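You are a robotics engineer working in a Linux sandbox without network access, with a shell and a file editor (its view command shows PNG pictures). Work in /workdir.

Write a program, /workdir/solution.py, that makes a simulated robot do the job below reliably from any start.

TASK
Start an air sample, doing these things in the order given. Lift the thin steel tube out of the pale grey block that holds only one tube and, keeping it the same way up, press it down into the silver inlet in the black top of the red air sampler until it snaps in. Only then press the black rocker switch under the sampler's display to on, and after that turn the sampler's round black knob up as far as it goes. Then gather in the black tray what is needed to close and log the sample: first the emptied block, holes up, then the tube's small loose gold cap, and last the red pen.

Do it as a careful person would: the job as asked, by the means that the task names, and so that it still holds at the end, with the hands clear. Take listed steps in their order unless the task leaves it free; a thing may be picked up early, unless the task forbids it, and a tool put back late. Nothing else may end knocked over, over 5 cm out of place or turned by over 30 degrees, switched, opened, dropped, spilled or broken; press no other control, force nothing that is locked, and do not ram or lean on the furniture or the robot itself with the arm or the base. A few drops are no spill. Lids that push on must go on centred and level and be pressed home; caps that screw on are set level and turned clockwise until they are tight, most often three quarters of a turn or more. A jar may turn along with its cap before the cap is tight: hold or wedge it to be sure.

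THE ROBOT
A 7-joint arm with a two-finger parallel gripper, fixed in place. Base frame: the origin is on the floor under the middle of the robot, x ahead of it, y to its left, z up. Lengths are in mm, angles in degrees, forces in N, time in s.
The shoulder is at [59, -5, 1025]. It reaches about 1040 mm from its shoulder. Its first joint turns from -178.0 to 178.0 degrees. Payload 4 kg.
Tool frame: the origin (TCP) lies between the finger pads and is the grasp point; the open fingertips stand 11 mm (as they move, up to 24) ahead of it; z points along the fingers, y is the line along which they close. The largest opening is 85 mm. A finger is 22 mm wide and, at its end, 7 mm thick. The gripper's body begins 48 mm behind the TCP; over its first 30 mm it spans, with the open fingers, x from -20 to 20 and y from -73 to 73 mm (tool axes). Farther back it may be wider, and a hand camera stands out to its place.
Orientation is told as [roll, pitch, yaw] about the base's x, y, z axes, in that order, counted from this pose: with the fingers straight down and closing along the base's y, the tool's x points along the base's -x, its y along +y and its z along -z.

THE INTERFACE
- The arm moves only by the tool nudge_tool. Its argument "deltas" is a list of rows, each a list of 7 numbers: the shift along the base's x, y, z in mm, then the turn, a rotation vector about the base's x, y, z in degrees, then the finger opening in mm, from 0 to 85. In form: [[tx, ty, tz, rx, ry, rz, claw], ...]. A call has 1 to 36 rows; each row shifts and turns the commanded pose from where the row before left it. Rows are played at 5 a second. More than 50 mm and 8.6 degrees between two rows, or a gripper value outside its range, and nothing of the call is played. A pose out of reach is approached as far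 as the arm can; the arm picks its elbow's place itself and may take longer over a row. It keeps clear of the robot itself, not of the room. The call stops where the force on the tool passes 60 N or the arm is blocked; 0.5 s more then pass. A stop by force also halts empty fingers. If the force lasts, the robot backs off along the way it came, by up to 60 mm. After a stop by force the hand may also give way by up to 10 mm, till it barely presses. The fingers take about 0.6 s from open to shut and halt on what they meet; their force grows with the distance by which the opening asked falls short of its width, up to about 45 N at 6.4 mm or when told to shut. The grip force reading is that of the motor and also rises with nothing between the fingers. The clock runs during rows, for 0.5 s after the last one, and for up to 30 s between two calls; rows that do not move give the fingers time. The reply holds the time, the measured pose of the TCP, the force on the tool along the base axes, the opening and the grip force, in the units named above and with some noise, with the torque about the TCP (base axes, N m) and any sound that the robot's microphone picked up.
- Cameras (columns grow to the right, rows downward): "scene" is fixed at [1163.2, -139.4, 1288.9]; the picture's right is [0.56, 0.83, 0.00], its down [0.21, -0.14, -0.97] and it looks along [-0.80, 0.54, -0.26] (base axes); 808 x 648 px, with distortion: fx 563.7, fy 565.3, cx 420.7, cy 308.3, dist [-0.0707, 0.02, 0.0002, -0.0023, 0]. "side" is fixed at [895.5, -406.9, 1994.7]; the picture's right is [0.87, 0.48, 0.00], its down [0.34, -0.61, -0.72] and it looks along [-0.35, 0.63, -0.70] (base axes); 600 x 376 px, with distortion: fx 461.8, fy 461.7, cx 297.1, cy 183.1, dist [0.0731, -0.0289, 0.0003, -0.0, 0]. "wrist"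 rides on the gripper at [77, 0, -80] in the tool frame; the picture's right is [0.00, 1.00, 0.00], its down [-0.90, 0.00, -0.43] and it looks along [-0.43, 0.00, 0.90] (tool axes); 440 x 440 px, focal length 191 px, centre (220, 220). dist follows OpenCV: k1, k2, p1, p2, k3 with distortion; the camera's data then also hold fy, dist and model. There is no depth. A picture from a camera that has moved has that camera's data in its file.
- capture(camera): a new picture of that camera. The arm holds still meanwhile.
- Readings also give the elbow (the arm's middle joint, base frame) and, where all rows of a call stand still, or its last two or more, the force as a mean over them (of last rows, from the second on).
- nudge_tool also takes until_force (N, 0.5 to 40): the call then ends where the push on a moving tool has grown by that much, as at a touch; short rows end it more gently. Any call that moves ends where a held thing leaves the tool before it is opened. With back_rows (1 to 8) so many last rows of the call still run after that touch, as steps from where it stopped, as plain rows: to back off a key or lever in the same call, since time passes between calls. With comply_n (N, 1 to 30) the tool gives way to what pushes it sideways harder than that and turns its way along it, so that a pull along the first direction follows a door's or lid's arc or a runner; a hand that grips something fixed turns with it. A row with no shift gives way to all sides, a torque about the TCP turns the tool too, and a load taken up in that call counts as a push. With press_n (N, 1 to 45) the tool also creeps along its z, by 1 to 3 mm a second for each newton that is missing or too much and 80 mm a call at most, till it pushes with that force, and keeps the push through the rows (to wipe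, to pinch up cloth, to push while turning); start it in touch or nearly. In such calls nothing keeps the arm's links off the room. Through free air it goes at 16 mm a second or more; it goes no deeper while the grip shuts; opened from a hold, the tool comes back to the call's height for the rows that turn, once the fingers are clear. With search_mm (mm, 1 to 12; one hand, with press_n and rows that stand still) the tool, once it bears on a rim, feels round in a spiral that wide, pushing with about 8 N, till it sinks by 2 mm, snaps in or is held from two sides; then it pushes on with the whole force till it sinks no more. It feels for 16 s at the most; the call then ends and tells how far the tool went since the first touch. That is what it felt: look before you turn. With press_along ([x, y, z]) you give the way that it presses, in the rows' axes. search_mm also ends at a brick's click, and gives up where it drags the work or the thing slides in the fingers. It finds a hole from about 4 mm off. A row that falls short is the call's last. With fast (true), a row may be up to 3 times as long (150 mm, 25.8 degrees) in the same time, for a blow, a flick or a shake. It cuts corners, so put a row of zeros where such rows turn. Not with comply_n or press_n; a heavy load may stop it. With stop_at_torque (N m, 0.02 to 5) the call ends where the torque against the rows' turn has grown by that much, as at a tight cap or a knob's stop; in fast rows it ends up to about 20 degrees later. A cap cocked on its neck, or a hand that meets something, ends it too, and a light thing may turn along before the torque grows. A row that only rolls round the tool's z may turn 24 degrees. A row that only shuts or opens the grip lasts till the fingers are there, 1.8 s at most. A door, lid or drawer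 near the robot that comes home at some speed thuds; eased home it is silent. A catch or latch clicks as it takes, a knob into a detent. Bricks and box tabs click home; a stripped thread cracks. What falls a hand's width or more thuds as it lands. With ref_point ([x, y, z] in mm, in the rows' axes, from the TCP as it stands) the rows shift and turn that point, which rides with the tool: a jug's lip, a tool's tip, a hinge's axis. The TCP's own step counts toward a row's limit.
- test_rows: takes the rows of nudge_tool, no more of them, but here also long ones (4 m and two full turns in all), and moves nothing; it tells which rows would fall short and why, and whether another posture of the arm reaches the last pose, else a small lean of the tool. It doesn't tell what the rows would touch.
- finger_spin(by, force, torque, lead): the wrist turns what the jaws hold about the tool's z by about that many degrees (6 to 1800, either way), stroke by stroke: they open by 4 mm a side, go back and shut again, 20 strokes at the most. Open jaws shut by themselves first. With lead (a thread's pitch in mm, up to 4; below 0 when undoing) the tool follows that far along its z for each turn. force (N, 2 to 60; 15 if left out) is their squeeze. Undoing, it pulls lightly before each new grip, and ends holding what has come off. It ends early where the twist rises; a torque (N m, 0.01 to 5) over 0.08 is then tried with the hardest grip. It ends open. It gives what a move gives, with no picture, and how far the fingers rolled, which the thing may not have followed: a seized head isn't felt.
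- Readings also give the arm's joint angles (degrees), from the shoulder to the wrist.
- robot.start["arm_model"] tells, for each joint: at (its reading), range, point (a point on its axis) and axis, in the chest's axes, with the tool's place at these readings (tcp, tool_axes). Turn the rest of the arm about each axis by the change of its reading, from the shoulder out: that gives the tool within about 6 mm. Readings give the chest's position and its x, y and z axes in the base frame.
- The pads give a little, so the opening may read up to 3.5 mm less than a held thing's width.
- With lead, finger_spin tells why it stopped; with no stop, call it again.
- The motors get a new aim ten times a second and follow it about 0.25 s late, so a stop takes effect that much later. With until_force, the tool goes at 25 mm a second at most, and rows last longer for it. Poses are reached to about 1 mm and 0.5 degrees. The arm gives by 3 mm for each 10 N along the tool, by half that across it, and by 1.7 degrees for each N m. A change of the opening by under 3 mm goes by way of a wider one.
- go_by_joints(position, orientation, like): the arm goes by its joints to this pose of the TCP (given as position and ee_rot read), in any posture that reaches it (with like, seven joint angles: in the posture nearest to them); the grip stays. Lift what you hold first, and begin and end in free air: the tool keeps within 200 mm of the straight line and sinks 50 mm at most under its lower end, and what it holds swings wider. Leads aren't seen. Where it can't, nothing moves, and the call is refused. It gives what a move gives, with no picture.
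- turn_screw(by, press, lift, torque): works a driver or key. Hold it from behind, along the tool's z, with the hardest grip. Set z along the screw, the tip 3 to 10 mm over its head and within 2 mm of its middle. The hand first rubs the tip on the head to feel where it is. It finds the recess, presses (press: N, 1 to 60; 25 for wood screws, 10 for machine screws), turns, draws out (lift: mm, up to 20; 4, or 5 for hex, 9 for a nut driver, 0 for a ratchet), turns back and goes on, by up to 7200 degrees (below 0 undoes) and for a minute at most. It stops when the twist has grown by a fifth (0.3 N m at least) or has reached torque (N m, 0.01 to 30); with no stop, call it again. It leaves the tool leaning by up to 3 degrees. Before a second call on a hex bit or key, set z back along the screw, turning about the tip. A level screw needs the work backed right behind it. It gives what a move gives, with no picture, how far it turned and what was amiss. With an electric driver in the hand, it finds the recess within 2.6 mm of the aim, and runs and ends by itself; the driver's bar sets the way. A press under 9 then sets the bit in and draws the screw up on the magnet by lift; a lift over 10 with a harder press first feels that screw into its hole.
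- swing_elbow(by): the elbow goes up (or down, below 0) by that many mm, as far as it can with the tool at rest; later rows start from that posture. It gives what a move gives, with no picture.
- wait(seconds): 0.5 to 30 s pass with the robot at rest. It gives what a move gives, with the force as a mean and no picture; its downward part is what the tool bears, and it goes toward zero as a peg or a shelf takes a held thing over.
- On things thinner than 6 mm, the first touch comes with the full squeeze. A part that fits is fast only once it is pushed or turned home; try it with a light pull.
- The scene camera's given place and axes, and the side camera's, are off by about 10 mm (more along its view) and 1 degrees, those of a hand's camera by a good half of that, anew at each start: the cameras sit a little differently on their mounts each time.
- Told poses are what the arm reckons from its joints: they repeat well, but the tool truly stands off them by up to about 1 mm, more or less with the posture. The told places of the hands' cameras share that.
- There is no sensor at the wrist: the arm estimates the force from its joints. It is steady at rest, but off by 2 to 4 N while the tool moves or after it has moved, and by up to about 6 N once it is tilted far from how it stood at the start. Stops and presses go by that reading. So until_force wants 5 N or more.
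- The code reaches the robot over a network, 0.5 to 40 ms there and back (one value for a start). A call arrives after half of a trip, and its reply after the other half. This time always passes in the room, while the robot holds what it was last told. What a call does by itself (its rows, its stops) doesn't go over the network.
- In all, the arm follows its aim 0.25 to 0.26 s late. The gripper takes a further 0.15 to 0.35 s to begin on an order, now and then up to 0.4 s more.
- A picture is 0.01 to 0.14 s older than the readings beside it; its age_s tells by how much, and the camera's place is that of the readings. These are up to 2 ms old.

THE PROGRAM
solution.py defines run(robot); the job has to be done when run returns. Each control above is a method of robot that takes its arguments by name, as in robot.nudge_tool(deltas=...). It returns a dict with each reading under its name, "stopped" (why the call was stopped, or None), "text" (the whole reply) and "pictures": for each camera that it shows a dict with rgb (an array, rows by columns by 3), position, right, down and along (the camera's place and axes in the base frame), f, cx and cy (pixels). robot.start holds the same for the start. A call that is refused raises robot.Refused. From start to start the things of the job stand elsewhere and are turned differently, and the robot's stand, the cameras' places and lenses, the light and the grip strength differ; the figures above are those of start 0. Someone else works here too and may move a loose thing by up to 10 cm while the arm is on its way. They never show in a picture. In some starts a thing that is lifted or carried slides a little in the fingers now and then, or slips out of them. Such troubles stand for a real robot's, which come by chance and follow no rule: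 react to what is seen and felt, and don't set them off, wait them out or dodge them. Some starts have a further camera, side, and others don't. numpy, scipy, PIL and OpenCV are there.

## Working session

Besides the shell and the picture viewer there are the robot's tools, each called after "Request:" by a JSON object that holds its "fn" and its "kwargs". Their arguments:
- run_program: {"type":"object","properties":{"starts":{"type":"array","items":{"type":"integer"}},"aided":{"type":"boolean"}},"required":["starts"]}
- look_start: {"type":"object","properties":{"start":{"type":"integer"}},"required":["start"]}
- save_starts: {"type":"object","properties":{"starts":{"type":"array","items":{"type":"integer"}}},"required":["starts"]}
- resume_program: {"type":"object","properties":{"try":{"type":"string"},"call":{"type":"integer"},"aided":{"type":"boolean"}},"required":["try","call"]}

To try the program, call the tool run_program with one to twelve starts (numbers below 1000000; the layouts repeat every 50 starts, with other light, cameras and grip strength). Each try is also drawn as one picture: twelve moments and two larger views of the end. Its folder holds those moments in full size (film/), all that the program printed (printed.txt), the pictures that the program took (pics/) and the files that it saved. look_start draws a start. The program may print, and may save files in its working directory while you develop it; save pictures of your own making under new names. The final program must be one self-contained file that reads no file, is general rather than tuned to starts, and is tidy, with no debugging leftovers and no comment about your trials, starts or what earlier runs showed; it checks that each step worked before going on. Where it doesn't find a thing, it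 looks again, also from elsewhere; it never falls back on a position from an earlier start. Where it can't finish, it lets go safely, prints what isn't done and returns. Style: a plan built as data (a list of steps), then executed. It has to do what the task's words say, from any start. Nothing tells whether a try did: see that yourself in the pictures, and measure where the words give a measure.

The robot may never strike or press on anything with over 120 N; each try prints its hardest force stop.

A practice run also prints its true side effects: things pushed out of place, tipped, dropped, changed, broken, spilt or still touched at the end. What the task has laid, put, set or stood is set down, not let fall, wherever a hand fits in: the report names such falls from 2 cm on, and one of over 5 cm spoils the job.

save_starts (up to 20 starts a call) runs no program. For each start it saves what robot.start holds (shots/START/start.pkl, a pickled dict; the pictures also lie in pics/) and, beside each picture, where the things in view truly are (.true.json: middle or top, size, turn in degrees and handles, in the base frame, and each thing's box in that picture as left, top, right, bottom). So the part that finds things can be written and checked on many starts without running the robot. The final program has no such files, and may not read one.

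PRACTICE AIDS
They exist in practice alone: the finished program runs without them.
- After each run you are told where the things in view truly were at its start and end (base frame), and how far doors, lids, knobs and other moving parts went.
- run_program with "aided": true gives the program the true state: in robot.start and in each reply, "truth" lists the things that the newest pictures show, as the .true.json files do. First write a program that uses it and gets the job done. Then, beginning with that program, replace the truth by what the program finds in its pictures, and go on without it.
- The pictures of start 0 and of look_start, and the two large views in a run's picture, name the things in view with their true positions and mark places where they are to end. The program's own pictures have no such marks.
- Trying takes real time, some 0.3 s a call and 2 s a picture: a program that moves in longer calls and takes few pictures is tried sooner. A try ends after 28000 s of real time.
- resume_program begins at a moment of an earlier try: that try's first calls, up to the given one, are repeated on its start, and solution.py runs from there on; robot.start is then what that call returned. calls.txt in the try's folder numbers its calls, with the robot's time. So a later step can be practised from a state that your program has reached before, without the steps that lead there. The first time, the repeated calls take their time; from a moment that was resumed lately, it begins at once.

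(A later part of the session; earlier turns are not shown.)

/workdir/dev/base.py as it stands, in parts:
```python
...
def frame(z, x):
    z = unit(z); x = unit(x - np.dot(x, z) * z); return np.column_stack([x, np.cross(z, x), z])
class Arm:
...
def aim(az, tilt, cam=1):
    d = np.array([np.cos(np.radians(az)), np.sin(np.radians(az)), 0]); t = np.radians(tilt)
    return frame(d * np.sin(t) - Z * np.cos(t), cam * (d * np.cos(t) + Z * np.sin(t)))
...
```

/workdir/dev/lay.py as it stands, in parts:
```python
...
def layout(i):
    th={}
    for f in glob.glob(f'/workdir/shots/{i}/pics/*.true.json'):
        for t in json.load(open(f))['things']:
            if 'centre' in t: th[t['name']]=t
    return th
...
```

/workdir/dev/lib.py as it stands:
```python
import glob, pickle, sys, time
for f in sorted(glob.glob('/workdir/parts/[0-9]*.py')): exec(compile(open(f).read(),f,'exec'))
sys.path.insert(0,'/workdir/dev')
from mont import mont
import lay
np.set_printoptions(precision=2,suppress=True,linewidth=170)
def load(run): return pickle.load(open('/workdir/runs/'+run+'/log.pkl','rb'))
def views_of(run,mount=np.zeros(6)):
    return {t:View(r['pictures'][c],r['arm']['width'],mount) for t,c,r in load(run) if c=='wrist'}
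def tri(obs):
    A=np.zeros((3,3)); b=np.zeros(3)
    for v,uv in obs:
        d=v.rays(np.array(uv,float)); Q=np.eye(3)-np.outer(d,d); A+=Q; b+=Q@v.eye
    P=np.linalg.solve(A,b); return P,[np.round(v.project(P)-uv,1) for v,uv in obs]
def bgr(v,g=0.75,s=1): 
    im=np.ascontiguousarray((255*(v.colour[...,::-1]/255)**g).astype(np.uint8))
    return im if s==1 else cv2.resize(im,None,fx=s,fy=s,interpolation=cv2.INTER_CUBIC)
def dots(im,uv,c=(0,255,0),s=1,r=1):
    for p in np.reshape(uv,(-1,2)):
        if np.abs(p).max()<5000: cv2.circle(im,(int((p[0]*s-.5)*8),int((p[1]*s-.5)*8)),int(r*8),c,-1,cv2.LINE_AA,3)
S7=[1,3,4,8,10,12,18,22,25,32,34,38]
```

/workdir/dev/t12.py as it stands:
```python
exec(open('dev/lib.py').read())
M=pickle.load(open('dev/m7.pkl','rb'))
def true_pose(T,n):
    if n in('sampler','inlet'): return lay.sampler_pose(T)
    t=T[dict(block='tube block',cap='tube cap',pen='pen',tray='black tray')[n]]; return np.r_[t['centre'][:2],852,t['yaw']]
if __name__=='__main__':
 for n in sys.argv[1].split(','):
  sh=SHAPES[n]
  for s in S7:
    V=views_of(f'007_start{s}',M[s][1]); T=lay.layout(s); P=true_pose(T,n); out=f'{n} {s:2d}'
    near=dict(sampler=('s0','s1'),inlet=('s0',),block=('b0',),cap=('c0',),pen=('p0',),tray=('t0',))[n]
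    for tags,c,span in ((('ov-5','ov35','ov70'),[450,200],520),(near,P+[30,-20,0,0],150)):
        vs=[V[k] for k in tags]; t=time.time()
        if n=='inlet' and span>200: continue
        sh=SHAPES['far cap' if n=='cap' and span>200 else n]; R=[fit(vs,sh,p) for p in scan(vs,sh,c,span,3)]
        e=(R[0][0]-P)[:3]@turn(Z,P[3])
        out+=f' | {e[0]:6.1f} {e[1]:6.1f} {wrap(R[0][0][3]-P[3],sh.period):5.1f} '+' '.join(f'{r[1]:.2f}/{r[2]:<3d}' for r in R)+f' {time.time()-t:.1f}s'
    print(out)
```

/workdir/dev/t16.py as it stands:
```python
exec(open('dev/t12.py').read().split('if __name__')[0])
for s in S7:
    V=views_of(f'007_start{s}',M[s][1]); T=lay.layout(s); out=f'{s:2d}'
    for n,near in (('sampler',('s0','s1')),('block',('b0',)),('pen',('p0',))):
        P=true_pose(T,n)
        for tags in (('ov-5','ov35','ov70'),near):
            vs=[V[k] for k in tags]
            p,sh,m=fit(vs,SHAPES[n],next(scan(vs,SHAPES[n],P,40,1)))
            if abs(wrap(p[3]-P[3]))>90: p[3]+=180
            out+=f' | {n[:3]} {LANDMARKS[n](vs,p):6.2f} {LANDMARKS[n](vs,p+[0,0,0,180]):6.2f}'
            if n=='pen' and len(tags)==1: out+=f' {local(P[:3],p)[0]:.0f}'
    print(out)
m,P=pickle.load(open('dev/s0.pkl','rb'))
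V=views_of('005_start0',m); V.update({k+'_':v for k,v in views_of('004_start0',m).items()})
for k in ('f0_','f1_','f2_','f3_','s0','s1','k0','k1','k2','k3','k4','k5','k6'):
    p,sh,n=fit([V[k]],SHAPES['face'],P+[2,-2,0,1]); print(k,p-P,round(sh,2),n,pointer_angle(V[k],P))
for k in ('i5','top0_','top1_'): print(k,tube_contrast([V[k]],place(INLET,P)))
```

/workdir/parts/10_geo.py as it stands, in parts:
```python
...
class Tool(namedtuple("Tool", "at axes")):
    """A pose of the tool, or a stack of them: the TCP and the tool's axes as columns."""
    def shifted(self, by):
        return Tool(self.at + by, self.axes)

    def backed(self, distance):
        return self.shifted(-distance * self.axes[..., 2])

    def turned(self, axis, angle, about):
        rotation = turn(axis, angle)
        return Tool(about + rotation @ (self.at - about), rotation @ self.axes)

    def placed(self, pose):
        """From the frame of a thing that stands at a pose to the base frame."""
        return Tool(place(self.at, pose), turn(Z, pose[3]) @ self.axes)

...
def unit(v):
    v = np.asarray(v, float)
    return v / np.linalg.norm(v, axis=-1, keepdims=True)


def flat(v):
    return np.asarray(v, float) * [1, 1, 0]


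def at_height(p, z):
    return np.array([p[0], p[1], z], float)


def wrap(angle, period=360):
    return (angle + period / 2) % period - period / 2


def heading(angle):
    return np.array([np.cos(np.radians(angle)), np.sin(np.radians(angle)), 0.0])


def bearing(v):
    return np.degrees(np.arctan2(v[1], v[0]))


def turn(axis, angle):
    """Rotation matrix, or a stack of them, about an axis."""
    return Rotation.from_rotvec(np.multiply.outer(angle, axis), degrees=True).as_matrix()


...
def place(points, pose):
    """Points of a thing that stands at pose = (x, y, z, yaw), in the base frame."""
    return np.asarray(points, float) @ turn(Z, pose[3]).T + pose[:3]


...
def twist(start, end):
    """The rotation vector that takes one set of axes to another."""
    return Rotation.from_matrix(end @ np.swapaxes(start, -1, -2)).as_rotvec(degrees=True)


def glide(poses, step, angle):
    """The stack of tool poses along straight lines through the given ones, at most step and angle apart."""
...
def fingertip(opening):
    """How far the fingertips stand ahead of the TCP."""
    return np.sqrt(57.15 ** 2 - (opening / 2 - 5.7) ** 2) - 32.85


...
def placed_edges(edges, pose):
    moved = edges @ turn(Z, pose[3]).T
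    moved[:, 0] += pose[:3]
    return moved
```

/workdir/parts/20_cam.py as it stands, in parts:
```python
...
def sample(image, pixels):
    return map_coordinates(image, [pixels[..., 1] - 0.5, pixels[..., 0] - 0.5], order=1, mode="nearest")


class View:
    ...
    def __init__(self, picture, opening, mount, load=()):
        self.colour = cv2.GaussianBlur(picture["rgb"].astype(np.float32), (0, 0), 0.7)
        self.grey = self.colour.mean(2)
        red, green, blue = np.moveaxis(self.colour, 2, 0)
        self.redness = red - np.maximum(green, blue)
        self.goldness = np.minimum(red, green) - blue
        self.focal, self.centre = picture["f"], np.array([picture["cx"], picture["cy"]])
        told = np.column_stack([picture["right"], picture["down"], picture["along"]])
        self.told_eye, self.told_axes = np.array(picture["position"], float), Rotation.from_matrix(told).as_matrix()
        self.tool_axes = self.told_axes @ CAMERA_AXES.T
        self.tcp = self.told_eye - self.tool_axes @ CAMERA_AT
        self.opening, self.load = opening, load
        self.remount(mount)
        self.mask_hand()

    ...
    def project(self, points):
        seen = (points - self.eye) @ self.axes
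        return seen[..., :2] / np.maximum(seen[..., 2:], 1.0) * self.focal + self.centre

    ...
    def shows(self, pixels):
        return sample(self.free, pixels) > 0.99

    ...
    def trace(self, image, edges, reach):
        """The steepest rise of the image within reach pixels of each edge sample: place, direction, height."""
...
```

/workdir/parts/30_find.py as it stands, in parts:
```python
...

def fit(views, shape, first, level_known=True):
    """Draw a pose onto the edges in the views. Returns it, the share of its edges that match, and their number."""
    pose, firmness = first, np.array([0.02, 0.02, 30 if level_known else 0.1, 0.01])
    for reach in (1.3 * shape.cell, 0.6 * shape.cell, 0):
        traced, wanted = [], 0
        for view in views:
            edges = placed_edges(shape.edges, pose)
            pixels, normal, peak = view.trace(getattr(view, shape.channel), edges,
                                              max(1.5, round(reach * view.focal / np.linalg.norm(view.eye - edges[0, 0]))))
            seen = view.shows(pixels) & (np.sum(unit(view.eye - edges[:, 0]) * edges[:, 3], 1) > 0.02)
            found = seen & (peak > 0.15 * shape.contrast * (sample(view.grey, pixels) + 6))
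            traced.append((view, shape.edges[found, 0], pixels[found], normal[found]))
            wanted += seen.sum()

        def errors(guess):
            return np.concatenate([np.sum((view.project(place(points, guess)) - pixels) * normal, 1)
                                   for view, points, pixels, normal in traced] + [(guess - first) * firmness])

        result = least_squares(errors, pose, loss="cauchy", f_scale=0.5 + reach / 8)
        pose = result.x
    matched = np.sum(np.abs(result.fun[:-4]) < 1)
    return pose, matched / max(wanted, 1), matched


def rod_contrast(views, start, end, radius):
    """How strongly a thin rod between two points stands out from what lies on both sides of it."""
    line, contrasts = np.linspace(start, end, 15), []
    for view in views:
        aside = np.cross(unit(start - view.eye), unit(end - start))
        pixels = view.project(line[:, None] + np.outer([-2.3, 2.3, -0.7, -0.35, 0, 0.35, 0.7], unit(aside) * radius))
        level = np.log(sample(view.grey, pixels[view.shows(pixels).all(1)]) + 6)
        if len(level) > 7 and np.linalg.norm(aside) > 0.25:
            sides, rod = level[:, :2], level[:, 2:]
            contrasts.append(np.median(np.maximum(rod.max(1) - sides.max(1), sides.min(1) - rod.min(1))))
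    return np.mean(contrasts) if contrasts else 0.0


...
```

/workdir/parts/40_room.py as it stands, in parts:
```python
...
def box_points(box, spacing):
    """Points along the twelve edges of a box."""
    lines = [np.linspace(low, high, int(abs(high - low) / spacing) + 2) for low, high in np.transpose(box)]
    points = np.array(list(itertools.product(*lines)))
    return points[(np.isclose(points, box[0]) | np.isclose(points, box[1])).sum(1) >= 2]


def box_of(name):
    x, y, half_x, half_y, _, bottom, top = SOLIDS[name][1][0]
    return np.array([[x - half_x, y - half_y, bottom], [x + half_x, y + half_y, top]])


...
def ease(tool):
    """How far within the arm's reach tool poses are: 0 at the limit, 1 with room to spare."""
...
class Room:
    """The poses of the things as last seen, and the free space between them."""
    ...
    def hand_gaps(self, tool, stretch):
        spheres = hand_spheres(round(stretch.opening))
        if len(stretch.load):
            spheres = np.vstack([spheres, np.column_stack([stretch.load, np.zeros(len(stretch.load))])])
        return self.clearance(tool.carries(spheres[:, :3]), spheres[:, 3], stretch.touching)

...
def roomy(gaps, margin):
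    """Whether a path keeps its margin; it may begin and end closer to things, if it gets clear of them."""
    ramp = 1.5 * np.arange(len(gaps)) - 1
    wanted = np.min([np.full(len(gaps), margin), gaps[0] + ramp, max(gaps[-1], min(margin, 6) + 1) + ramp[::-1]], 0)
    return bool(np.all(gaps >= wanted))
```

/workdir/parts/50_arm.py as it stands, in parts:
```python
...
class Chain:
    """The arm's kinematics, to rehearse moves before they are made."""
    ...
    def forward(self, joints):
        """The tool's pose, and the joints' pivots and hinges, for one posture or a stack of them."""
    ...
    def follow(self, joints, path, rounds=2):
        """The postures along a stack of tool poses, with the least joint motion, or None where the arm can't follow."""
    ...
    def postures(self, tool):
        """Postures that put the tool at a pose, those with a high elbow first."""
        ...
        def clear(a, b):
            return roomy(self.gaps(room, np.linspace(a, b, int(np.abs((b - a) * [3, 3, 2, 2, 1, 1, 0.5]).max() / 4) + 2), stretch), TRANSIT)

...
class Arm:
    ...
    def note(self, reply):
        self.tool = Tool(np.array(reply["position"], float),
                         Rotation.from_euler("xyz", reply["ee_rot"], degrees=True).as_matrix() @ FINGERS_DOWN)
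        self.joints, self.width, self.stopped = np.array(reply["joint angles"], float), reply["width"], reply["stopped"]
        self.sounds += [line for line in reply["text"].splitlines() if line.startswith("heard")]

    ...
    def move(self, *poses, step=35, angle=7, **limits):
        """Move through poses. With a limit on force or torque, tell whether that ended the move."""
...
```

```bash
cd /workdir && python - <<'EOF'
s=open('parts/30_find.py').read()
a=s.index('def fit('); b=s.index('def rod_contrast')
s=s[:a]+'''def fit(views, shape, first, level_known=True):
    """Draw a pose onto the edges in the views. Returns it, the share of its edges that match, and their number."""
    free, change = np.array([1, 1, not level_known, 1]), np.zeros(4)
    for reach in (1.3 * shape.cell, 0.6 * shape.cell, 0):
        traced, wanted = [], 0
        for view in views:
            edges = placed_edges(shape.edges, first + free * change)
            per_mm = view.focal / np.linalg.norm(view.eye - edges[:, 0].mean(0))
            pixels, normal, peak = view.trace(getattr(view, shape.channel), edges, max(1.5, round(reach * per_mm)))
            seen = view.shows(pixels) & (np.sum(unit(view.eye - edges[:, 0]) * edges[:, 3], 1) > 0.02)
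            found = seen & (peak > 0.15 * shape.contrast * (sample(view.grey, pixels) + 6))
            traced.append((view, shape.edges[found, 0], pixels[found], normal[found] / max(per_mm, 1)))
            wanted += seen.sum()

        def errors(guess):
            return np.concatenate([np.sum((view.project(place(points, first + free * guess)) - pixels) * normal, 1)
                                   for view, points, pixels, normal in traced] + [guess * [0.02, 0.02, 0.1, 0.01]])

        result = least_squares(errors, change, loss="cauchy", f_scale=0.5 + reach / 8)
        change = result.x
    matched = np.sum(np.abs(result.fun[:-4]) < 1)
    return first + free * change, matched / max(wanted, 1), matched


'''+s[b:]
open('parts/30_find.py','w').write(s)
EOF
sed -i "s/P+\[2,-2,0,1\])/P+[2,-2,0,1],False)/" dev/t16.py; python dev/t16.py | tail -16; python dev/t12.py block,cap,pen,tray,sampler | cut -c1-150
python - <<'EOF'
exec(open('/workdir/dev/t12.py').read().split('if __name__')[0])
for n in ('block','cap','pen','tray'):
    r=[np.hypot(*(true_pose(lay.layout(i),n)[:2]-[60,0])) for i in range(40)]; print(n,np.sort(np.round(r)).astype(int)[[0,1,2,10,20,30,-5,-4,-3,-2,-1]])
EOF
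```

```text
f0_ [ 0.34 -2.4   2.16 -0.07] 0.9 47 -0.9032713853779626
f1_ [ 0.93 -1.13  0.94 -0.52] 1.0 52 -0.5050126153445973
f2_ [-0.68 -0.45  1.19  0.41] 1.0 47 -1.0598297523899305
f3_ [-0.51 -0.86  1.26  0.41] 1.0 46 -1.4409203606921182
s0 [-1.   -0.72  0.83  0.54] 1.0 49 -1.0333107965881254
s1 [-1.05 -0.71  0.53  0.54] 1.0 49 -1.1635668261448302
k0 [ 0.77 -1.51  0.84 -0.6 ] 1.0 52 -0.12547998119015347
k1 [-0.34 -1.27  1.35 -0.04] 0.9 36 0.08355799678318476
k2 [ 1.01 -1.31  1.09 -0.34] 0.93 42 22.915871292346438
k3 [ 0.4  -0.69  0.81  0.35] 0.93 51 46.18492586616918
k4 [-0.02  0.2   0.22  0.35] 0.76 44 67.4890676198107
k5 [-0.4  -0.17  0.51  0.46] 0.96 73 67.91788356011836
k6 [-0.48 -0.21  0.17  0.43] 0.95 72 67.48029256274648
i5 0.75673676
top0_ -0.0072135925
top1_ 0.020002604
block  1 |    0.8   -1.0  -0.1 0.99/86  0.63/55  0.64/54  1.2s |    0.4   -0.2   0.1 0.95/39  0.65/28  0.57/25  0.1s
block  3 |    0.7    0.8   0.0 1.00/53  0.61/40  0.36/24  1.2s |    0.7    0.5   0.4 0.95/41  0.60/26  0.58/25  0.1s
block  4 |    0.9    0.3  -0.1 0.94/81  0.65/56  0.59/51  1.2s |    0.5   -0.2  -0.4 0.95/41  0.60/26  0.65/28  0.1s
block  8 | -258.4 -542.3  38.9 0.22/20  0.21/9   0.34/10  1.2s |   -0.9   -0.7  -0.3 0.91/43  0.55/26  0.57/27  0.1s
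block 10 |  483.3 -365.7 -59.5 0.27/31  0.38/6   0.26/12  1.2s |    0.3   -0.1   0.3 0.98/43  0.63/27  0.55/24  0.1s
block 12 |    0.7   -1.3  -0.0 0.93/80  0.63/54  0.60/52  1.2s |    0.6   -1.5   0.4 0.97/37  0.58/22  0.61/23  0.1s
block 18 |    0.1    1.4   0.2 0.95/77  0.72/48  0.63/51  1.1s |    0.4    1.0   0.2 0.98/42  0.65/28  0.58/25  0.1s
block 22 |   -1.8    0.7  -0.5 0.95/81  0.72/51  0.60/52  1.1s |   -1.7   -0.0  -0.5 0.94/44  0.60/28  0.57/27  0.1s
block 25 |    0.6    1.0   0.1 0.97/120 0.62/77  0.60/74  1.2s |   -1.8    3.3   0.8 0.98/42  0.61/27  0.65/28  0.1s
block 32 |    0.1    1.3  -0.5 0.99/129 0.64/81  0.62/80  1.2s |    0.0    1.4  -0.8 0.98/43  0.63/27  0.55/24  0.1s
block 34 |   -0.5   -0.1   0.4 0.98/127 0.71/82  0.66/85  1.2s |   -0.3    0.2   0.4 0.98/42  0.63/27  0.59/26  0.1s
block 38 |   -2.4   -1.3  -0.3 0.94/105 0.62/64  0.59/72  1.1s |   -2.3   -0.5  -0.2 0.95/41  0.60/26  0.53/23  0.1s
cap  1 |    1.8   -0.9  11.8 1.00/36  0.38/12  0.33/12  0.1s |    0.7   -0.3 -26.8 1.00/12  0.75/9   0.67/8   0.0s
cap  3 |   -0.3   -0.5   8.4 1.00/24  0.33/12  1.00/24  0.1s |    0.0   -0.3 -24.4 1.00/12  0.58/7   0.50/6   0.0s
cap  4 |    0.3   -1.0  11.3 1.00/24  1.00/24  1.00/24  0.1s |    0.1   -0.7 -28.4 1.00/12  0.58/7   0.75/9   0.0s
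cap  8 |    1.6   -0.4 -17.5 1.00/24  0.33/12  0.38/9   0.1s |    0.9   -0.4  29.9 1.00/12  0.58/7   0.75/9   0.0s
cap 10 |    1.2    0.1   3.2 1.00/24  0.35/12  0.39/12  0.1s |    0.4   -0.2 -28.4 1.00/12  0.67/8   0.50/6   0.0s
cap 12 |   -1.4   -0.5  12.4 1.00/36  0.39/14  0.44/16  0.1s |   -1.4   -0.6 -22.4 1.00/12  0.50/6   0.33/4   0.0s
cap 18 |    0.5    0.7  -9.1 1.00/24  0.33/12  0.33/12  0.1s |    0.4    0.4  28.8 1.00/12  0.58/7   0.50/6   0.0s
cap 22 |    0.3   -1.7   8.9 1.00/36  0.39/14  0.33/12  0.1s |   -0.1   -1.3 -26.7 1.00/12  0.58/7   0.67/8   0.0s
cap 25 |   -0.2    0.4   0.2 0.94/34  0.25/6   0.38/9   0.1s |   -1.1   -0.2  28.2 1.00/12  0.75/9   0.58/7   0.0s
cap 32 |   -0.7   -0.3 -27.0 1.00/36  1.00/36  0.29/7   0.1s |   -0.4    0.5 -28.4 1.00/12  0.67/8   0.67/8   0.0s
cap 34 |   -0.4   -0.5 -23.9 1.00/36  0.25/6   0.29/7   0.1s |   -0.1   -0.3  29.1 1.00/12  0.75/9   0.67/8   0.0s
cap 38 |    0.8   -2.2  28.2 1.00/36  0.29/7   0.42/10  0.1s |    0.4   -1.5  27.2 1.00/12  0.67/8   0.58/7   0.0s
pen  1 |  -21.7    2.2  -2.1 0.97/64  0.56/37  0.58/38  0.5s |  -22.1    1.4  -0.2 1.00/22  0.64/14  0.55/12  0.1s
pen  3 |  -22.7    1.3  -1.6 0.98/65  0.69/41  0.58/38  0.5s |  -22.1    1.0  -1.5 1.00/22  0.64/14  0.55/12  0.1s
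pen  4 |  -21.7    1.1  -1.4 1.00/44  0.68/32  0.61/27  0.5s |  -21.7    1.2  -0.5 1.00/22  0.64/14  0.64/14  0.1s
pen  8 |  -20.5    1.1  -1.5 1.00/44  0.61/27  0.55/24  0.5s |  -20.5    1.2  -1.5 1.00/22  0.55/12  0.59/13  0.1s
pen 10 |  -21.9    1.7  -0.3 1.00/66  0.71/47  0.61/40  0.5s |  -22.1    1.6  -0.4 1.00/22  0.64/14  0.64/14  0.1s
pen 12 |  -20.5    0.7   1.2 0.94/60  0.73/48  0.57/33  0.5s |  -20.5    0.1  -0.1 1.00/22  0.64/14  0.64/14  0.1s
pen 18 |  -20.7    1.7  -0.5 1.00/44  0.67/22  0.58/30  0.5s |  -21.1    1.3  -0.7 1.00/22  0.64/14  0.64/14  0.1s
pen 22 |  -21.3    1.0  -0.2 1.00/66  0.77/47  0.68/45  0.6s |  -21.2    1.2  -0.7 1.00/22  0.64/14  0.59/13  0.1s
pen 25 |  -21.6    1.9  -2.1 0.87/53  0.67/34  0.53/35  0.6s |  -23.0    0.9  -1.0 1.00/22  0.64/14  0.55/12  0.1s
pen 32 |  -20.0    1.7   0.1 1.00/66  0.73/48  0.62/41  0.5s |  -20.5    1.3  -0.2 1.00/22  0.64/14  0.64/14  0.1s
pen 34 |  -21.4    2.3  -1.6 0.91/60  0.62/41  0.64/42  0.5s |  -22.1    0.9  -1.2 1.00/22  0.64/14  0.64/14  0.1s
pen 38 |  -20.8    3.0   0.5 1.00/44  0.70/28  0.61/27  0.5s |  -21.5    2.5   0.3 1.00/22  0.64/14  0.59/13  0.1s
tray  1 |    0.8    0.2   0.4 0.97/99  0.50/39  0.32/27  0.6s |    0.4   -0.4   0.2 1.00/34  0.62/15  0.56/14  0.1s
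tray  3 |    0.6    0.3  -0.2 1.00/70  0.51/40  0.30/14  0.6s |    0.4    0.9  -0.2 0.97/33  0.50/12  0.44/11  0.1s
tray  4 |    2.7    0.1  -0.5 0.96/81  0.24/13  0.40/33  0.6s |    2.4   -0.8  -0.5 0.91/31  0.46/12  0.48/12  0.1s
tray  8 |    0.5    0.1  -0.3 0.98/94  0.56/33  0.36/35  0.6s |    1.0    0.9  -0.1 1.00/34  0.34/10  0.39/12  0.1s
tray 10 |    0.7    0.2  -0.5 0.99/93  0.57/46  0.39/40  0.6s |    1.2   -0.1  -0.5 0.88/30  0.41/11  0.37/10  0.1s
tray 12 |   -1.4   -0.2   0.6 0.91/90  0.49/42  0.35/36  0.7s |   -1.6   -1.1   0.5 1.00/34  0.29/8   0.58/11  0.1s
tray 18 |   -0.2    0.9  -0.2 0.96/77  0.46/39  0.60/21  0.6s |    0.1    1.5   0.0 0.97/33  0.48/10  0.39/13  0.1s
tray 22 |    0.3    1.0  -0.6 0.92/85  0.58/41  0.40/22  0.6s |    1.2    2.0  -0.1 0.97/33  0.47/9   0.44/12  0.1s
tray 25 |   -2.1    0.9  -0.1 1.00/31  0.30/16  0.12/2   0.6s |   -1.6    1.7   0.1 1.00/34  0.35/11  0.32/10  0.1s
tray 32 |   -0.5    0.2   0.1 1.00/38  0.38/21  0.31/16  0.6s |   -1.1    0.3  -0.3 0.97/33  0.44/12  0.42/14  0.1s
tray 34 |    0.9   -0.3   0.4 0.98/43  0.43/22  0.42/25  0.6s |    1.6   -0.5   0.0 0.85/29  0.29/9   0.46/13  0.1s
tray 38 |   -2.0   -1.4   0.3 0.81/38  0.36/19  0.23/9   0.7s |   -1.3   -1.8   0.9 0.97/33  0.52/13  0.34/11  0.1s
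sampler  1 |    0.1    0.8   0.1 1.00/52  0.34/12  0.33/21  0.5s |   -0.5    0.1   0.2 1.00/54  0.54/15  0.15/10  0.2s
sampler  3 |    1.6   -0.8   0.2 0.94/45  0.47/20  0.37/17  0.5s |  -14.4   -0.9   0.2 1.00/39  0.52/24  0.46/13  0.2s
sampler  4 |   -0.3    1.4  -0.7 0.98/60  0.42/25  0.44/24  0.5s |  -14.2    0.4  -0.6 1.00/36  0.75/18  0.25/12  0.2s
sampler  8 |   -0.2   -1.3  -0.2 1.00/56  0.26/10  0.34/20  0.5s |    0.2   -0.6  -0.2 0.90/43  0.56/10  0.43/12  0.2s
sampler 10 |   -0.4    0.1  -0.4 1.00/58  0.38/17  0.25/16  0.5s |   -0.2   -0.1  -0.3 1.00/45  0.60/15  0.23/5   0.2s
sampler 12 |   -0.7    1.9  -0.4 0.91/61  0.40/17  0.30/20  0.5s |   -0.9    2.1  -0.2 0.92/48  0.42/15  0.40/8   0.2s
sampler 18 |   -0.4    0.0  -0.6 0.93/57  0.32/20  0.21/12  0.5s |   -1.0    0.2  -0.5 0.98/51  0.52/11  0.30/6   0.2s
sampler 22 |   -2.1   -0.5   0.1 0.86/43  0.36/19  0.25/14  0.5s |  -30.9    7.1 -89.7 0.76/19  0.41/9   0.42/5   0.2s
sampler 25 |    0.7   -0.6  -0.2 0.98/57  0.46/24  0.44/28  0.5s |  -28.3    0.0   0.2 0.89/34  0.59/27  0.31/8   0.2s
sampler 32 |   -0.2   -0.1  -0.2 0.91/68  0.30/17  0.27/18  0.5s |   29.0   -2.4  89.3 0.80/20  0.32/9   0.00/0   0.2s
sampler 34 |   -0.4    0.2   0.2 1.00/47  0.37/10  0.47/24  0.5s |   13.0    0.5   0.5 0.93/26  0.41/14  0.25/10  0.2s
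sampler 38 |   -1.8    1.3   0.4 1.00/64  0.41/22  0.33/19  0.5s |   -0.2    0.6   0.5 1.00/61  0.67/20  0.37/14  0.2s
block [562 566 582 625 677 697 734 735 766 769 800]
cap [430 430 430 475 509 536 554 554 576 576 576]
pen [331 332 349 394 447 510 528 565 569 597 599]
tray [389 407 414 451 505 565 603 604 610 616 620]
```

```bash
cd /workdir && cat > parts/60_ways.py <<'EOF'
# ---------------------------------------------------------------- ways to handle the things
#
# A way is a start pose and the stretches that follow it, worked out from the things' poses and a few choices.
# The lists of choices hold the easiest first.

Way = namedtuple("Way", "start stretches")
TUBE_GRIP = 64.0
TRAY_FLOOR = 2.0

# spot: where the thing is gripped; height: of the fingertips above its underside; period: of its symmetry;
# slots: its possible places in the tray, as (x, y, yaw).
Item = namedtuple("Item", "spot width opening height period slots")
ITEMS = {
    "block": Item(0 * X, 42, 62, 8.0, 180, [(0, 32, 0), (0, -32, 0), (58, 0, 90), (-58, 0, 90)]),
    "cap": Item(0 * X, 11, 36, 2.5, 60, [(x, y, yaw) for x, y in ((80, 0), (-80, 0), (65, 40), (65, -40), (-65, 40), (-65, -40), (0, 0))
                                         for yaw in (0, 30)]),
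    "pen": Item(14 * X, 10, 32, 2.0, 180, [(0, y, 0) for y in (35, -35, 52, -52, 15, -15)] + [(x, 0, 90) for x in (0, 35, -35, 70, -70)]),
}


def ranked(cost, *options):
    return sorted(itertools.product(*options), key=lambda choice: cost(*choice))


def outward(point):
    return bearing(point[:3] - SHOULDER)


def stepped_back(tool, back, up):
    return tool.shifted(Z * up - unit(flat(tool.axes[:, 2])) * back)


def fingertips_at(point, azimuth, tilt, opening):
    """The tool with the lowest edge of its fingertips at a point."""
    axes = aim(azimuth, tilt)
    return Tool(point + axes @ [11, 0, -fingertip(opening)], axes)


def pinch(azimuth, tilt, width, height):
    """The tool gripping a low thing that stands at the origin, with its fingertips at a height."""
    return fingertips_at(Z * height + heading(azimuth) * (19 * np.sin(np.radians(tilt)) ** 2 - 11), azimuth, tilt, width)


def on_face(tool, control, sampler):
    """A tool pose given over a control as if the sampler's face were level, in the base frame."""
    return Tool(FACE @ tool.at + control, FACE @ tool.axes).placed(sampler)


def tube_way(things, tilt, at_block, at_inlet, pull):
    """Grip the tube from the side, carry it upright to two lookouts by the inlet, and seat it."""
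    foot, inlet = things["tube"][:3], things["inlet"][:3] + INLET
    grasp = Tool(foot + Z * TUBE_GRIP, aim(outward(foot) + at_block, tilt)).backed(6)
    seat = Tool(inlet + Z * TUBE_GRIP, aim(outward(inlet) + at_inlet, tilt)).backed(6)
    load = (np.linspace(foot, foot + Z * 95, 6) - grasp.at) @ grasp.axes
    side = seat.axes[:, 1] * np.sign(seat.axes[:, 1] @ (foot - inlet))
    lookouts = [stepped_back(seat, 70, 35).shifted(side * offset) for offset in (45, -45)]
    rise = [Tool(at_height(grasp.at - heading(outward(foot)) * pull, z), grasp.axes) for z in (grasp.at[2] + 80, lookouts[0].at[2])]
    return Way(stepped_back(grasp, 100, 30), [
        Stretch([grasp], 40, 2, ["tube"]),
        Stretch([grasp.shifted(Z * 45)], 6, 2, ["tube"]),
        Stretch([*rise, lookouts[0]], 6, TRANSIT, ["tube"], load),
        Stretch(lookouts[1:], 6, TRANSIT, ["tube"]),
        Stretch([seat.shifted(Z * 30), seat], 6, 2, ["tube"]),
        Stretch([stepped_back(seat, 100, 25)], 40, 2, ["tube"])])


TUBE_CHOICES = ranked(lambda tilt, at_block, at_inlet, pull: 2 * abs(tilt - 72) + abs(at_block) + abs(at_inlet) + pull / 4,
                      (70, 80, 60, 50), (0, 20, -20, 40, -40, 60, -60), (0, 20, -20), (0, 80))


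def rocker_way(things, azimuth, tilt, room):
    """Push the upper end of the rocker in with the shut fingertips."""
    def at_depth(height):
        edge = Y * (7 + 7 * abs(np.cos(np.radians(azimuth))))
        return on_face(fingertips_at(edge + Z * height, azimuth, tilt, 0), ROCKER, things["sampler"])

    return Way(at_depth(24 + room / 2).backed(30 + room / 2), [
        Stretch([at_depth(24)], 0, 4), Stretch([at_depth(9)], 0, 4, ["rocker"]), Stretch([at_depth(24)], 0, 4, ["rocker"])])


ROCKER_CHOICES = ranked(lambda azimuth, tilt, room: abs(azimuth + 90) / 3 + abs(tilt - 30) - room / 4,
                        range(-195, 16, 15), (15, 30, 45, 55, 63, 70, 75), (80, 10))


def knob_grip(things, azimuth, tilt):
    return on_face(pinch(azimuth, tilt, KNOB_WIDTH, 4.5 + tilt / 30), KNOB, things["sampler"])


def knob_way(things, azimuth, tilt, stroke, room):
    """Reach round the knob and go through one clockwise stroke."""
    arc = [knob_grip(things, azimuth - angle, tilt) for angle in np.linspace(0, stroke, stroke // 5 + 1)]
    out = heading(things["sampler"][3] - 90) * (10 + room / 2)
    return Way(arc[0].backed(45 + room / 4).shifted(out), [Stretch([arc[0].backed(30), arc[0]], 48, 2, ["knob"]), Stretch(arc, 48, 2, ["knob"])])


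KNOB_CHOICES = ranked(lambda azimuth, tilt, stroke, room: tilt / 3 - stroke - room / 4,
                      range(-180, 180, 12), (0, 20, 40, 55, 65, 72, 78, 84), (95, 64, 38, 24), (80, 0))


def dragged(sampler, swing, pull):
    """The pose of the sampler when it has been pulled along its back leg and then swung about its front feet."""
    leg = heading(sampler[3] + BACK_LEG)
    return sampler + np.r_[leg * (pull - 17) + turn(Z, swing) @ leg * 17, swing]


def leg_way(things, swing, pull, tilt, aside):
    """Grip the sampler's back leg, pull it along and swing it round."""
    sampler = things["sampler"]
    leg = heading(sampler[3] + BACK_LEG)
    grasp = Tool(at_height(sampler, BENCH + 26) + leg * 74, aim(bearing(-leg) + aside, tilt))
    arc = [grasp.shifted(leg * pull).turned(Z, angle, sampler[:3] + leg * (pull - 17)) for angle in np.linspace(0, swing, 5)]
    own = ["body", "legs", "knob", "rocker", "tube"]
    return Way(grasp.backed(100), [
        Stretch([grasp], 45, 2, ["legs"]), Stretch(arc, 12, 2, own), Stretch([arc[-1].backed(100)], 45, 2, own)])


def gather_way(things, name, side, tilt, lean, slot, end, pull):
    """Grip a thing from above, carry it low over the bench and set it down in the tray."""
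    item, pose, tray = ITEMS[name], things[name], things["tray"]
    held = pinch(side, tilt, item.width, item.height).shifted(item.spot)
    grasp = held.turned(heading(side), lean, Z * 15).shifted(Z * 0.4 * abs(lean)).placed(pose)
    yaw = tray[3] + slot[2] + end
    goal = np.r_[place([*slot[:2], TRAY_FLOOR], tray) - heading(yaw) * box_of(name)[:, 0].mean(), yaw]
    release = held.placed(goal)
    load = (box_points(box_of(name), 12) - held.at) @ held.axes
    lifted, hover = grasp.shifted(Z * (72 + abs(lean) / 2)), release.shifted(Z * 72)
    middle = (lifted.at + hover.at) / 2
    via = Tool(middle - heading(outward(middle)) * pull, turn(twist(lifted.axes, hover.axes), 0.5) @ lifted.axes)
    loose = item.width + 14
    return Way(grasp.backed(105), [
        Stretch([grasp], item.opening, 1.5 - item.height * 0.1),
        Stretch([lifted], item.width, 1, [name]),
        Stretch([via, hover], item.width, 12, [name], load),
        Stretch([release], loose, 3, [name], load + Z @ held.axes * 2),
        Stretch([release.backed(110)], loose, 3, [name])])


def gather_choices(things, name):
    """The choices for a thing, by how little the hand leans and turns."""
    item, tray = ITEMS[name], things["tray"]

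    def cost(side, tilt, lean, slot, end, pull):
        first, last = things[name][3] + side, tray[3] + slot[2] + end + side
        turning = abs(wrap(first - outward(things[name]))) + abs(wrap(last - outward(tray))) + abs(wrap(last - first))
        return turning / 8 + tilt + 4 * abs(lean) + pull / 4 + 2 * item.slots.index(slot)

    sides = range(0, 360, item.period)
    return ranked(cost, sides, (0, 18, 36, 50), (0, 12, -12, 22, -22) if item.width > 30 else (0,), item.slots, sides, (0, 70, 160))


EOF
cat > dev/mock.py <<'EOF'
exec(open('/workdir/dev/t12.py').read().split('if __name__')[0])
class Mock:
    """kinematic stand-in for the robot"""
    class Refused(Exception): pass
    def __init__(s,i):
        s.start=pickle.load(open(f'/workdir/shots/{i}/start.pkl','rb')); s.ch=Chain(s.start); s.q=np.array(s.start['joint angles'],float); s.log=[]
    def rep(s):
        t=s.ch.forward(s.q)[0]
        return {'position':t.at,'ee_rot':Rotation.from_matrix(t.axes@FINGERS_DOWN).as_euler('xyz',degrees=True),'joint angles':s.q,'width':85,'stopped':None,'text':''}
    def nudge_tool(s,deltas,**k):
        for r in deltas:
            t=s.ch.forward(s.q)[0]; n=Tool(t.at+r[:3],turn(np.array(r[3:6]),1)@t.axes)
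            p=s.ch.follow(s.q,glide([t,n],14,4),3)
            if p is None: break
            s.q=p[-1]
        return s.rep()
    def test_rows(s,deltas): return {'text':''}
    def go_by_joints(s,position,orientation,like): s.q=np.array(like); s.log.append('J'); return s.rep()
def world(i):
    T=lay.layout(i); th={n:true_pose(T,n) for n in ('sampler','block','cap','pen','tray')}
    th['pen'][:3]-=heading(th['pen'][3])*21.6
    th['tube']=np.r_[place(TUBE_FOOT,th['block']),0]; th['inlet']=th['sampler'].copy()
    return th
def setup(i):
    r=Mock(i); room=Room(world(i)); arm=Arm(r,room); r.q=next(arm.chain.postures(Tool(np.array([460,50,1280.]),aim(5,58)))); arm.note(r.rep()); arm.told=arm.tool
    return r,room,arm
def first(arm,way_of,choices,run=True):
    t=time.time(); arm.robot.log.clear()
    for k,c in enumerate(choices):
        w=way_of(arm.room.things,*c); arm.opening=w.stretches[0].opening
        if arm.go(*w):
            for st in w.stretches: arm.move(*st.poses)
            return w,f'{k}:{c} {"".join(arm.robot.log)} {time.time()-t:.1f}s'.replace(', ',',')
    return None,f'NONE {time.time()-t:.0f}s'
EOF
cat > dev/t17.py <<'EOF'
exec(open('/workdir/dev/mock.py').read())
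for i in range(int(sys.argv[1]),int(sys.argv[2])):
    r,room,arm=setup(i); th=room.things; out=[f'{i} g{wrap(th["sampler"][3]-90-outward(th["sampler"])):.0f}']
    w,t=first(arm,tube_way,TUBE_CHOICES); out.append(t); th['tube']=th['sampler']+np.r_[INLET,0]
    w,t=first(arm,rocker_way,ROCKER_CHOICES); out.append(t)
    if w: arm.move(w.start)
    w,t=first(arm,knob_way,KNOB_CHOICES); out.append(t)
    if w: arm.move(*w.stretches[1].poses[::-1],w.stretches[0].poses[0],w.start)
    print(' | '.join(out),flush=True)
EOF
(python dev/t17.py 0 20 > /tmp/a.txt 2>&1 & python dev/t17.py 20 40 > /tmp/b.txt 2>&1; wait); cat /tmp/a.txt /tmp/b.txt
```

```text
0 g-165 | 0:(70,0,0,0) JJJ 0.1s | 0:(-90,30,80)  0.1s | 0:(-180,0,95,80) JJJJJJJ 0.2s
1 g54 | 1:(80,0,0,0) JJJ 0.3s | NONE 0s | 1743:(-144,84,38,0) JJJJJ 6.6s
2 g-128 | 1:(80,0,0,0) JJJJJJJJ 0.3s | 23:(-60,45,80)  0.2s | 646:(12,65,64,80) JJJJJJ 1.9s
3 g6 | 5:(70,20,0,0) JJJJ 0.6s | NONE 0s | NONE 3s
4 g16 | 5:(70,20,0,0) JJJJ 0.4s | NONE 0s | NONE 3s
5 g40 | 5:(70,20,0,0) JJ 0.2s | NONE 0s | NONE 3s
6 g-95 | 5:(70,20,0,0) JJ 0.2s | 142:(-75,70,10) JJJJJ 0.3s | NONE 3s
7 g134 | 0:(70,0,0,0) JJJ 0.1s | 3:(-120,30,80) JJ 0.1s | 0:(-180,0,95,80) JJJ 0.1s
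8 g-127 | NONE 0s | 0:(-90,30,80)  0.1s | 166:(12,65,95,80) JJJJJJJJ 0.7s
9 g125 | 7:(60,0,0,0) JJJJJ 0.9s | 1:(-105,30,80) JJJJJJJJ 0.1s | 35:(-120,20,95,80)  1.1s
10 g-45 | NONE 0s | NONE 0s | NONE 3s
11 g-170 | 0:(70,0,0,0) JJJJJ 0.1s | 0:(-90,30,80) JJJJ 0.1s | 496:(12,40,64,80) JJJJ 4.5s
12 g-124 | 5:(70,20,0,0) JJJJ 0.5s | 0:(-90,30,80)  0.1s | 106:(12,55,95,80) JJJJJJJ 0.5s
13 g61 | NONE 0s | NONE 0s | NONE 10s
14 g-21 | 5:(70,20,0,0) JJJJ 0.5s | NONE 0s | NONE 3s
15 g72 | 92:(60,40,0,80) JJJJJJ 0.6s | NONE 0s | NONE 3s
16 g174 | 1:(80,0,0,0) JJJ 0.3s | 0:(-90,30,80) JJJ 0.0s | 33:(-144,20,95,80) JJJ 0.2s
17 g82 | 1:(80,0,0,0) JJJJJJ 0.3s | 89:(-135,63,80) JJJJ 0.1s | 634:(-132,65,64,80) JJ 1.6s
18 g67 | 16:(70,20,20,0) JJJJJJ 0.5s | 173:(-135,70,10) JJJJJJJJJ 1.2s | 965:(-120,65,64,0) JJJJJJJJ 3.5s
19 g-93 | 5:(70,20,0,0) JJ 0.1s | 116:(-45,70,80) JJJ 0.2s | 1815:(0,65,24,0) JJJJJJJ 7.8s
20 g-115 | 5:(70,20,0,0) JJJJJ 0.2s | 4:(-60,30,80) JJJ 0.1s | 585:(0,55,64,80) JJJJ 1.6s
21 g-51 | 1:(80,0,0,0) JJJJJJ 0.3s | NONE 0s | NONE 3s
22 g-111 | 5:(70,20,0,0) JJJJ 0.1s | 33:(-45,45,80) JJJ 0.1s | 886:(12,55,64,0) JJJJJJJJJ 2.5s
23 g-73 | 0:(70,0,0,0) JJJ 0.1s | NONE 0s | NONE 3s
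24 g-109 | 0:(70,0,0,0) JJJ 0.1s | 150:(-30,75,80) JJJJJJ 0.2s | NONE 3s
25 g-11 | 21:(70,40,0,0) JJJ 0.3s | NONE 0s | NONE 3s
26 g79 | 26:(60,20,0,0) JJ 0.5s | 130:(-150,70,80) JJJJJJJ 0.3s | 664:(-132,72,64,80) JJJJJ 1.7s
27 g-147 | 5:(70,20,0,0) JJJ 0.1s | 0:(-90,30,80)  0.1s | 77:(24,40,95,80)  0.4s
28 g-88 | 5:(70,20,0,0) JJJJ 0.4s | 78:(-30,55,80) JJJ 0.1s | 1604:(-12,65,38,0) JJJJJJJ 3.4s
29 g-36 | 5:(70,20,0,0) JJJJ 0.7s | NONE 0s | NONE 3s
30 g-77 | 8:(80,0,0,80) JJJJJJ 0.4s | 168:(-15,75,80) JJJ 0.2s | NONE 3s
31 g23 | 1:(80,0,0,0) JJJJJJ 0.3s | NONE 0s | NONE 3s
32 g87 | 22:(70,-40,0,0) JJ 0.4s | 110:(-150,63,80) JJJ 0.1s | 396:(-108,55,95,0) JJ 1.1s
33 g-72 | 5:(70,20,0,0) JJJJ 0.6s | NONE 0s | NONE 3s
34 g-177 | 0:(70,0,0,0) JJJ 0.1s | 0:(-90,30,80) JJ 0.0s | 35:(-120,20,95,80) JJJ 0.2s
35 g-87 | 5:(70,20,0,0) JJ 0.2s | NONE 0s | NONE 3s
36 g-130 | 0:(70,0,0,0) JJJ 0.1s | 33:(-45,45,80) JJJJ 0.1s | 646:(12,65,64,80) JJJJJJJ 1.8s
37 g-180 | 16:(70,20,20,0) JJJJJ 0.5s | 7:(-90,45,80)  0.1s | 67:(-96,40,95,80) JJJJ 0.3s
38 g-40 | 5:(70,20,0,0) JJJJ 0.2s | NONE 0s | NONE 3s
39 g61 | 5:(70,20,0,0) JJJJ 0.4s | NONE 0s | NONE 3s
```

```bash
cd /workdir && cat >> dev/mock.py <<'EOF'
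def why(room,way):
    start=way.start; out=[f'start e{ease(start):.2f} g{room.hand_gaps(start,way.stretches[0]._replace(touching=())):.1f}']
    for st in way.stretches:
        p=glide([start,*st.poses],20,8); start=st.poses[-1]; g=room.hand_gaps(p,st); k=g.argmin(); t=Tool(p.at[k],p.axes[k])
        parts=[n for n in SOLIDS if n not in st.touching and room.hand_gaps(t,st._replace(touching=[*st.touching,n]))>g[k]+.01]
        out.append(f'e{ease(p).min():.2f} g{g.min():.1f}{parts}{"" if roomy(g,st.margin) else "!"}')
    return ' | '.join(out)
EOF
python - <<'EOF'
exec(open('/workdir/dev/mock.py').read())
for i in (3,8,10,13,15,25):
    r,room,arm=setup(i); print(i,np.hypot(*(room.things['tube'][:2]-[60,0])).round(),room.things['tube'],np.hypot(*(room.things['sampler'][:2]-[60,0])).round())
    for c in ((70,0,0,0),(60,0,0,80)): print('  ',why(room,tube_way(room.things,*c)))
for i,az in ((1,-150),(15,-150),(35,-15),(23,-15)):
    r,room,arm=setup(i); room.things.pop('tube');print(i)
    for t in (63,70,75):print('  ',why(room,rocker_way(room.things,az,t,10)))
    for t in (65,72,78,84):print('  k',why(room,knob_way(room.things,az+20,t,24,0)))
EOF
```

```text
3 658.0 [ 47.72 657.92 858.     0.  ] 693.0
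   start e0.15 g58.0 | e0.15 g24.0['block'] | e1.00 g23.4['block'] | e1.00 g21.0['block'] | e1.00 g86.1[] | e1.00 g81.2[] | e1.00 g77.8[]
   start e0.70 g58.1 | e0.70 g22.2['block'] | e1.00 g21.4['block'] | e1.00 g-5.8['stand']! | e1.00 g106.0[] | e1.00 g104.5[] | e1.00 g87.7[]
8 758.0 [ 64.12 758.31 858.     0.  ] 740.0
   start e1.00 g4.7 | e1.00 g-29.4[]! | e1.00 g-29.4[]! | e1.00 g-29.4[]! | e1.00 g86.1[] | e1.00 g75.7[] | e1.00 g71.8[]
   start e1.00 g5.6 | e1.00 g-27.9[]! | e1.00 g-23.6[]! | e1.00 g-29.2[]! | e1.00 g93.3[] | e1.00 g93.3[] | e1.00 g87.7[]
10 759.0 [ 28.43 758.13 858.     0.  ] 695.0
   start e1.00 g8.9 | e1.00 g-18.0[]! | e1.00 g-7.6[]! | e1.00 g-7.6[]! | e1.00 g86.1[] | e1.00 g79.2[] | e1.00 g77.8[]
   start e1.00 g9.2 | e1.00 g-17.0[]! | e1.00 g-17.0[]! | e1.00 g-17.0[]! | e1.00 g89.3['stand'] | e1.00 g104.5[] | e1.00 g87.7[]
13 781.0 [ 71.63 781.08 858.     0.  ] 683.0
   start e1.00 g11.7 | e1.00 g-14.4[]! | e1.00 g-7.1[]! | e1.00 g-7.1[]! | e1.00 g91.2[] | e1.00 g85.1[] | e1.00 g83.7[]
   start e1.00 g10.2 | e1.00 g-15.9[]! | e1.00 g-11.7[]! | e1.00 g-15.3[]! | e1.00 g106.0[] | e1.00 g104.5[] | e1.00 g87.7[]
15 749.0 [126.16 746.28 858.     0.  ] 827.0
   start e1.00 g35.3 | e1.00 g0.9[]! | e1.00 g2.3[] | e1.00 g2.3[]! | e1.00 g77.3[] | e0.95 g75.7[] | e1.00 g67.3[]
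   start e1.00 g38.2 | e1.00 g-0.5[]! | e1.00 g7.6[] | e0.97 g0.7[]! | e0.97 g93.3[] | e0.35 g89.0[] | e0.57 g82.6[]
25 547.0 [396.06 431.02 858.     0.  ] 630.0
   start e-1.68 g26.2 | e-1.68 g24.0['block'] | e-0.08 g23.4['block'] | e0.00 g21.0['block'] | e1.00 g134.5[] | e1.00 g110.5[] | e1.00 g110.1[]
   start e-1.03 g54.6 | e-1.03 g22.2['block'] | e0.40 g21.4['block'] | e-0.32 g21.0['block'] | e1.00 g135.3[] | e1.00 g108.8[] | e1.00 g109.1[]
1
   start e-1.88 g-36.3 | e-1.88 g-36.4[]! | e-1.79 g-36.4[] | e-1.79 g-36.4[]!
   start e-1.37 g-7.2 | e-1.37 g-7.2[] | e-1.33 g-1.1[] | e-1.33 g-1.1[]!
   start e-1.01 g4.8 | e-1.01 g4.8[] | e-1.00 g-6.4['body']! | e-1.00 g-6.4['body']
  k start e-1.78 g-10.9 | e-1.78 g-10.9[] | e-1.52 g1.4[]!
  k start e-1.32 g2.1 | e-1.32 g2.1[] | e-1.12 g6.7['body']
  k start e-0.93 g19.4 | e-0.93 g-0.1['body']! | e-0.77 g-0.1['body']!
  k start e-0.54 g17.5 | e-0.54 g-5.1['body']! | e-0.43 g-5.1['body']!
15
   start e-0.82 g9.7 | e-0.85 g9.7[] | e-0.85 g8.2['body'] | e-0.85 g8.2['body']
   start e-0.36 g25.0 | e-0.44 g9.7['rocker'] | e-0.44 g4.0['body'] | e-0.44 g4.0['body']
   start e-0.05 g22.7 | e-0.16 g8.6['body'] | e-0.16 g-6.4['body']! | e-0.16 g-6.4['body']
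  k start e-0.72 g32.5 | e-0.72 g6.7['body'] | e-0.59 g6.7['body']
  k start e-0.34 g30.1 | e-0.34 g6.7['body'] | e-0.26 g6.7['body']
  k start e-0.03 g26.0 | e-0.03 g-0.1['body']! | e0.01 g-0.1['body']!
  k start e0.27 g17.5 | e0.26 g-5.1['body']! | e0.26 g-15.1[]!
35
   start e1.00 g-24.1 | e1.00 g-24.1[] | e1.00 g-17.1[] | e1.00 g-17.1[]!
   start e1.00 g-18.0 | e1.00 g-18.0[] | e1.00 g-2.9[] | e1.00 g-2.9[]!
   start e1.00 g-6.6 | e1.00 g-6.6[] | e1.00 g5.3[] | e1.00 g5.3[]
  k start e1.00 g-19.2 | e1.00 g-19.2[]! | e1.00 g-16.0[]!
  k start e1.00 g-4.9 | e1.00 g-4.9[]! | e1.00 g-2.5['body']!
  k start e1.00 g10.5 | e1.00 g-14.7['body']! | e1.00 g-14.7['body']!
  k start e1.00 g4.0 | e1.00 g-26.6['body']! | e1.00 g-26.6['body']!
23
   start e1.00 g-60.5 | e0.99 g-60.5[] | e0.99 g-48.6[] | e0.99 g-48.6[]!
   start e1.00 g-48.7 | e1.00 g-48.7[] | e1.00 g-42.7[] | e1.00 g-42.7[]!
   start e1.00 g-38.1 | e1.00 g-38.1[]! | e1.00 g-37.9[] | e1.00 g-37.9[]!
  k start e0.71 g-63.8 | e0.60 g-76.1[]! | e0.39 g-90.1[]!
  k start e1.00 g-51.0 | e1.00 g-52.8[]! | e0.81 g-68.1[]!
  k start e1.00 g-40.0 | e1.00 g-42.0[]! | e1.00 g-58.0[]!
  k start e1.00 g-23.7 | e1.00 g-26.6['body']! | e1.00 g-35.0[]!
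```

```bash
cd /workdir && python - <<'EOF'
exec(open('/workdir/dev/mock.py').read())
T=lay.layout(0)
for n,t in T.items(): print(n,t['centre'],t.get('size'),t.get('yaw'))
names=set()
for i in range(40): names|=set(lay.layout(i))
print(names)
EOF
```

```text
air sampler [541.0, 667.0, 1025.0] [198.0, 169.0, 346.0] -21.0
sampler switch [461.0, 600.0, 1026.0] None None
flow knob [544.0, 565.0, 1026.0] None None
tube block [307.0, 624.0, 867.0] [130.0, 42.0, 30.0] -103.0
tube cap [297.0, 481.0, 858.0] [13.0, 11.0, 12.0] -45.0
pen [364.0, 320.0, 857.0] [142.0, 12.0, 10.0] 51.0
black tray [587.0, 211.0, 877.0] [260.0, 190.0, 50.0] -56.0
{'air sampler', 'lab balance tare button', 'black tray', 'flow knob', 'petri dish', 'beaker of silica gel', 'tube block', 'tube cap', 'ink pad', 'safety drawer', 'sampler switch', 'pen'}
```

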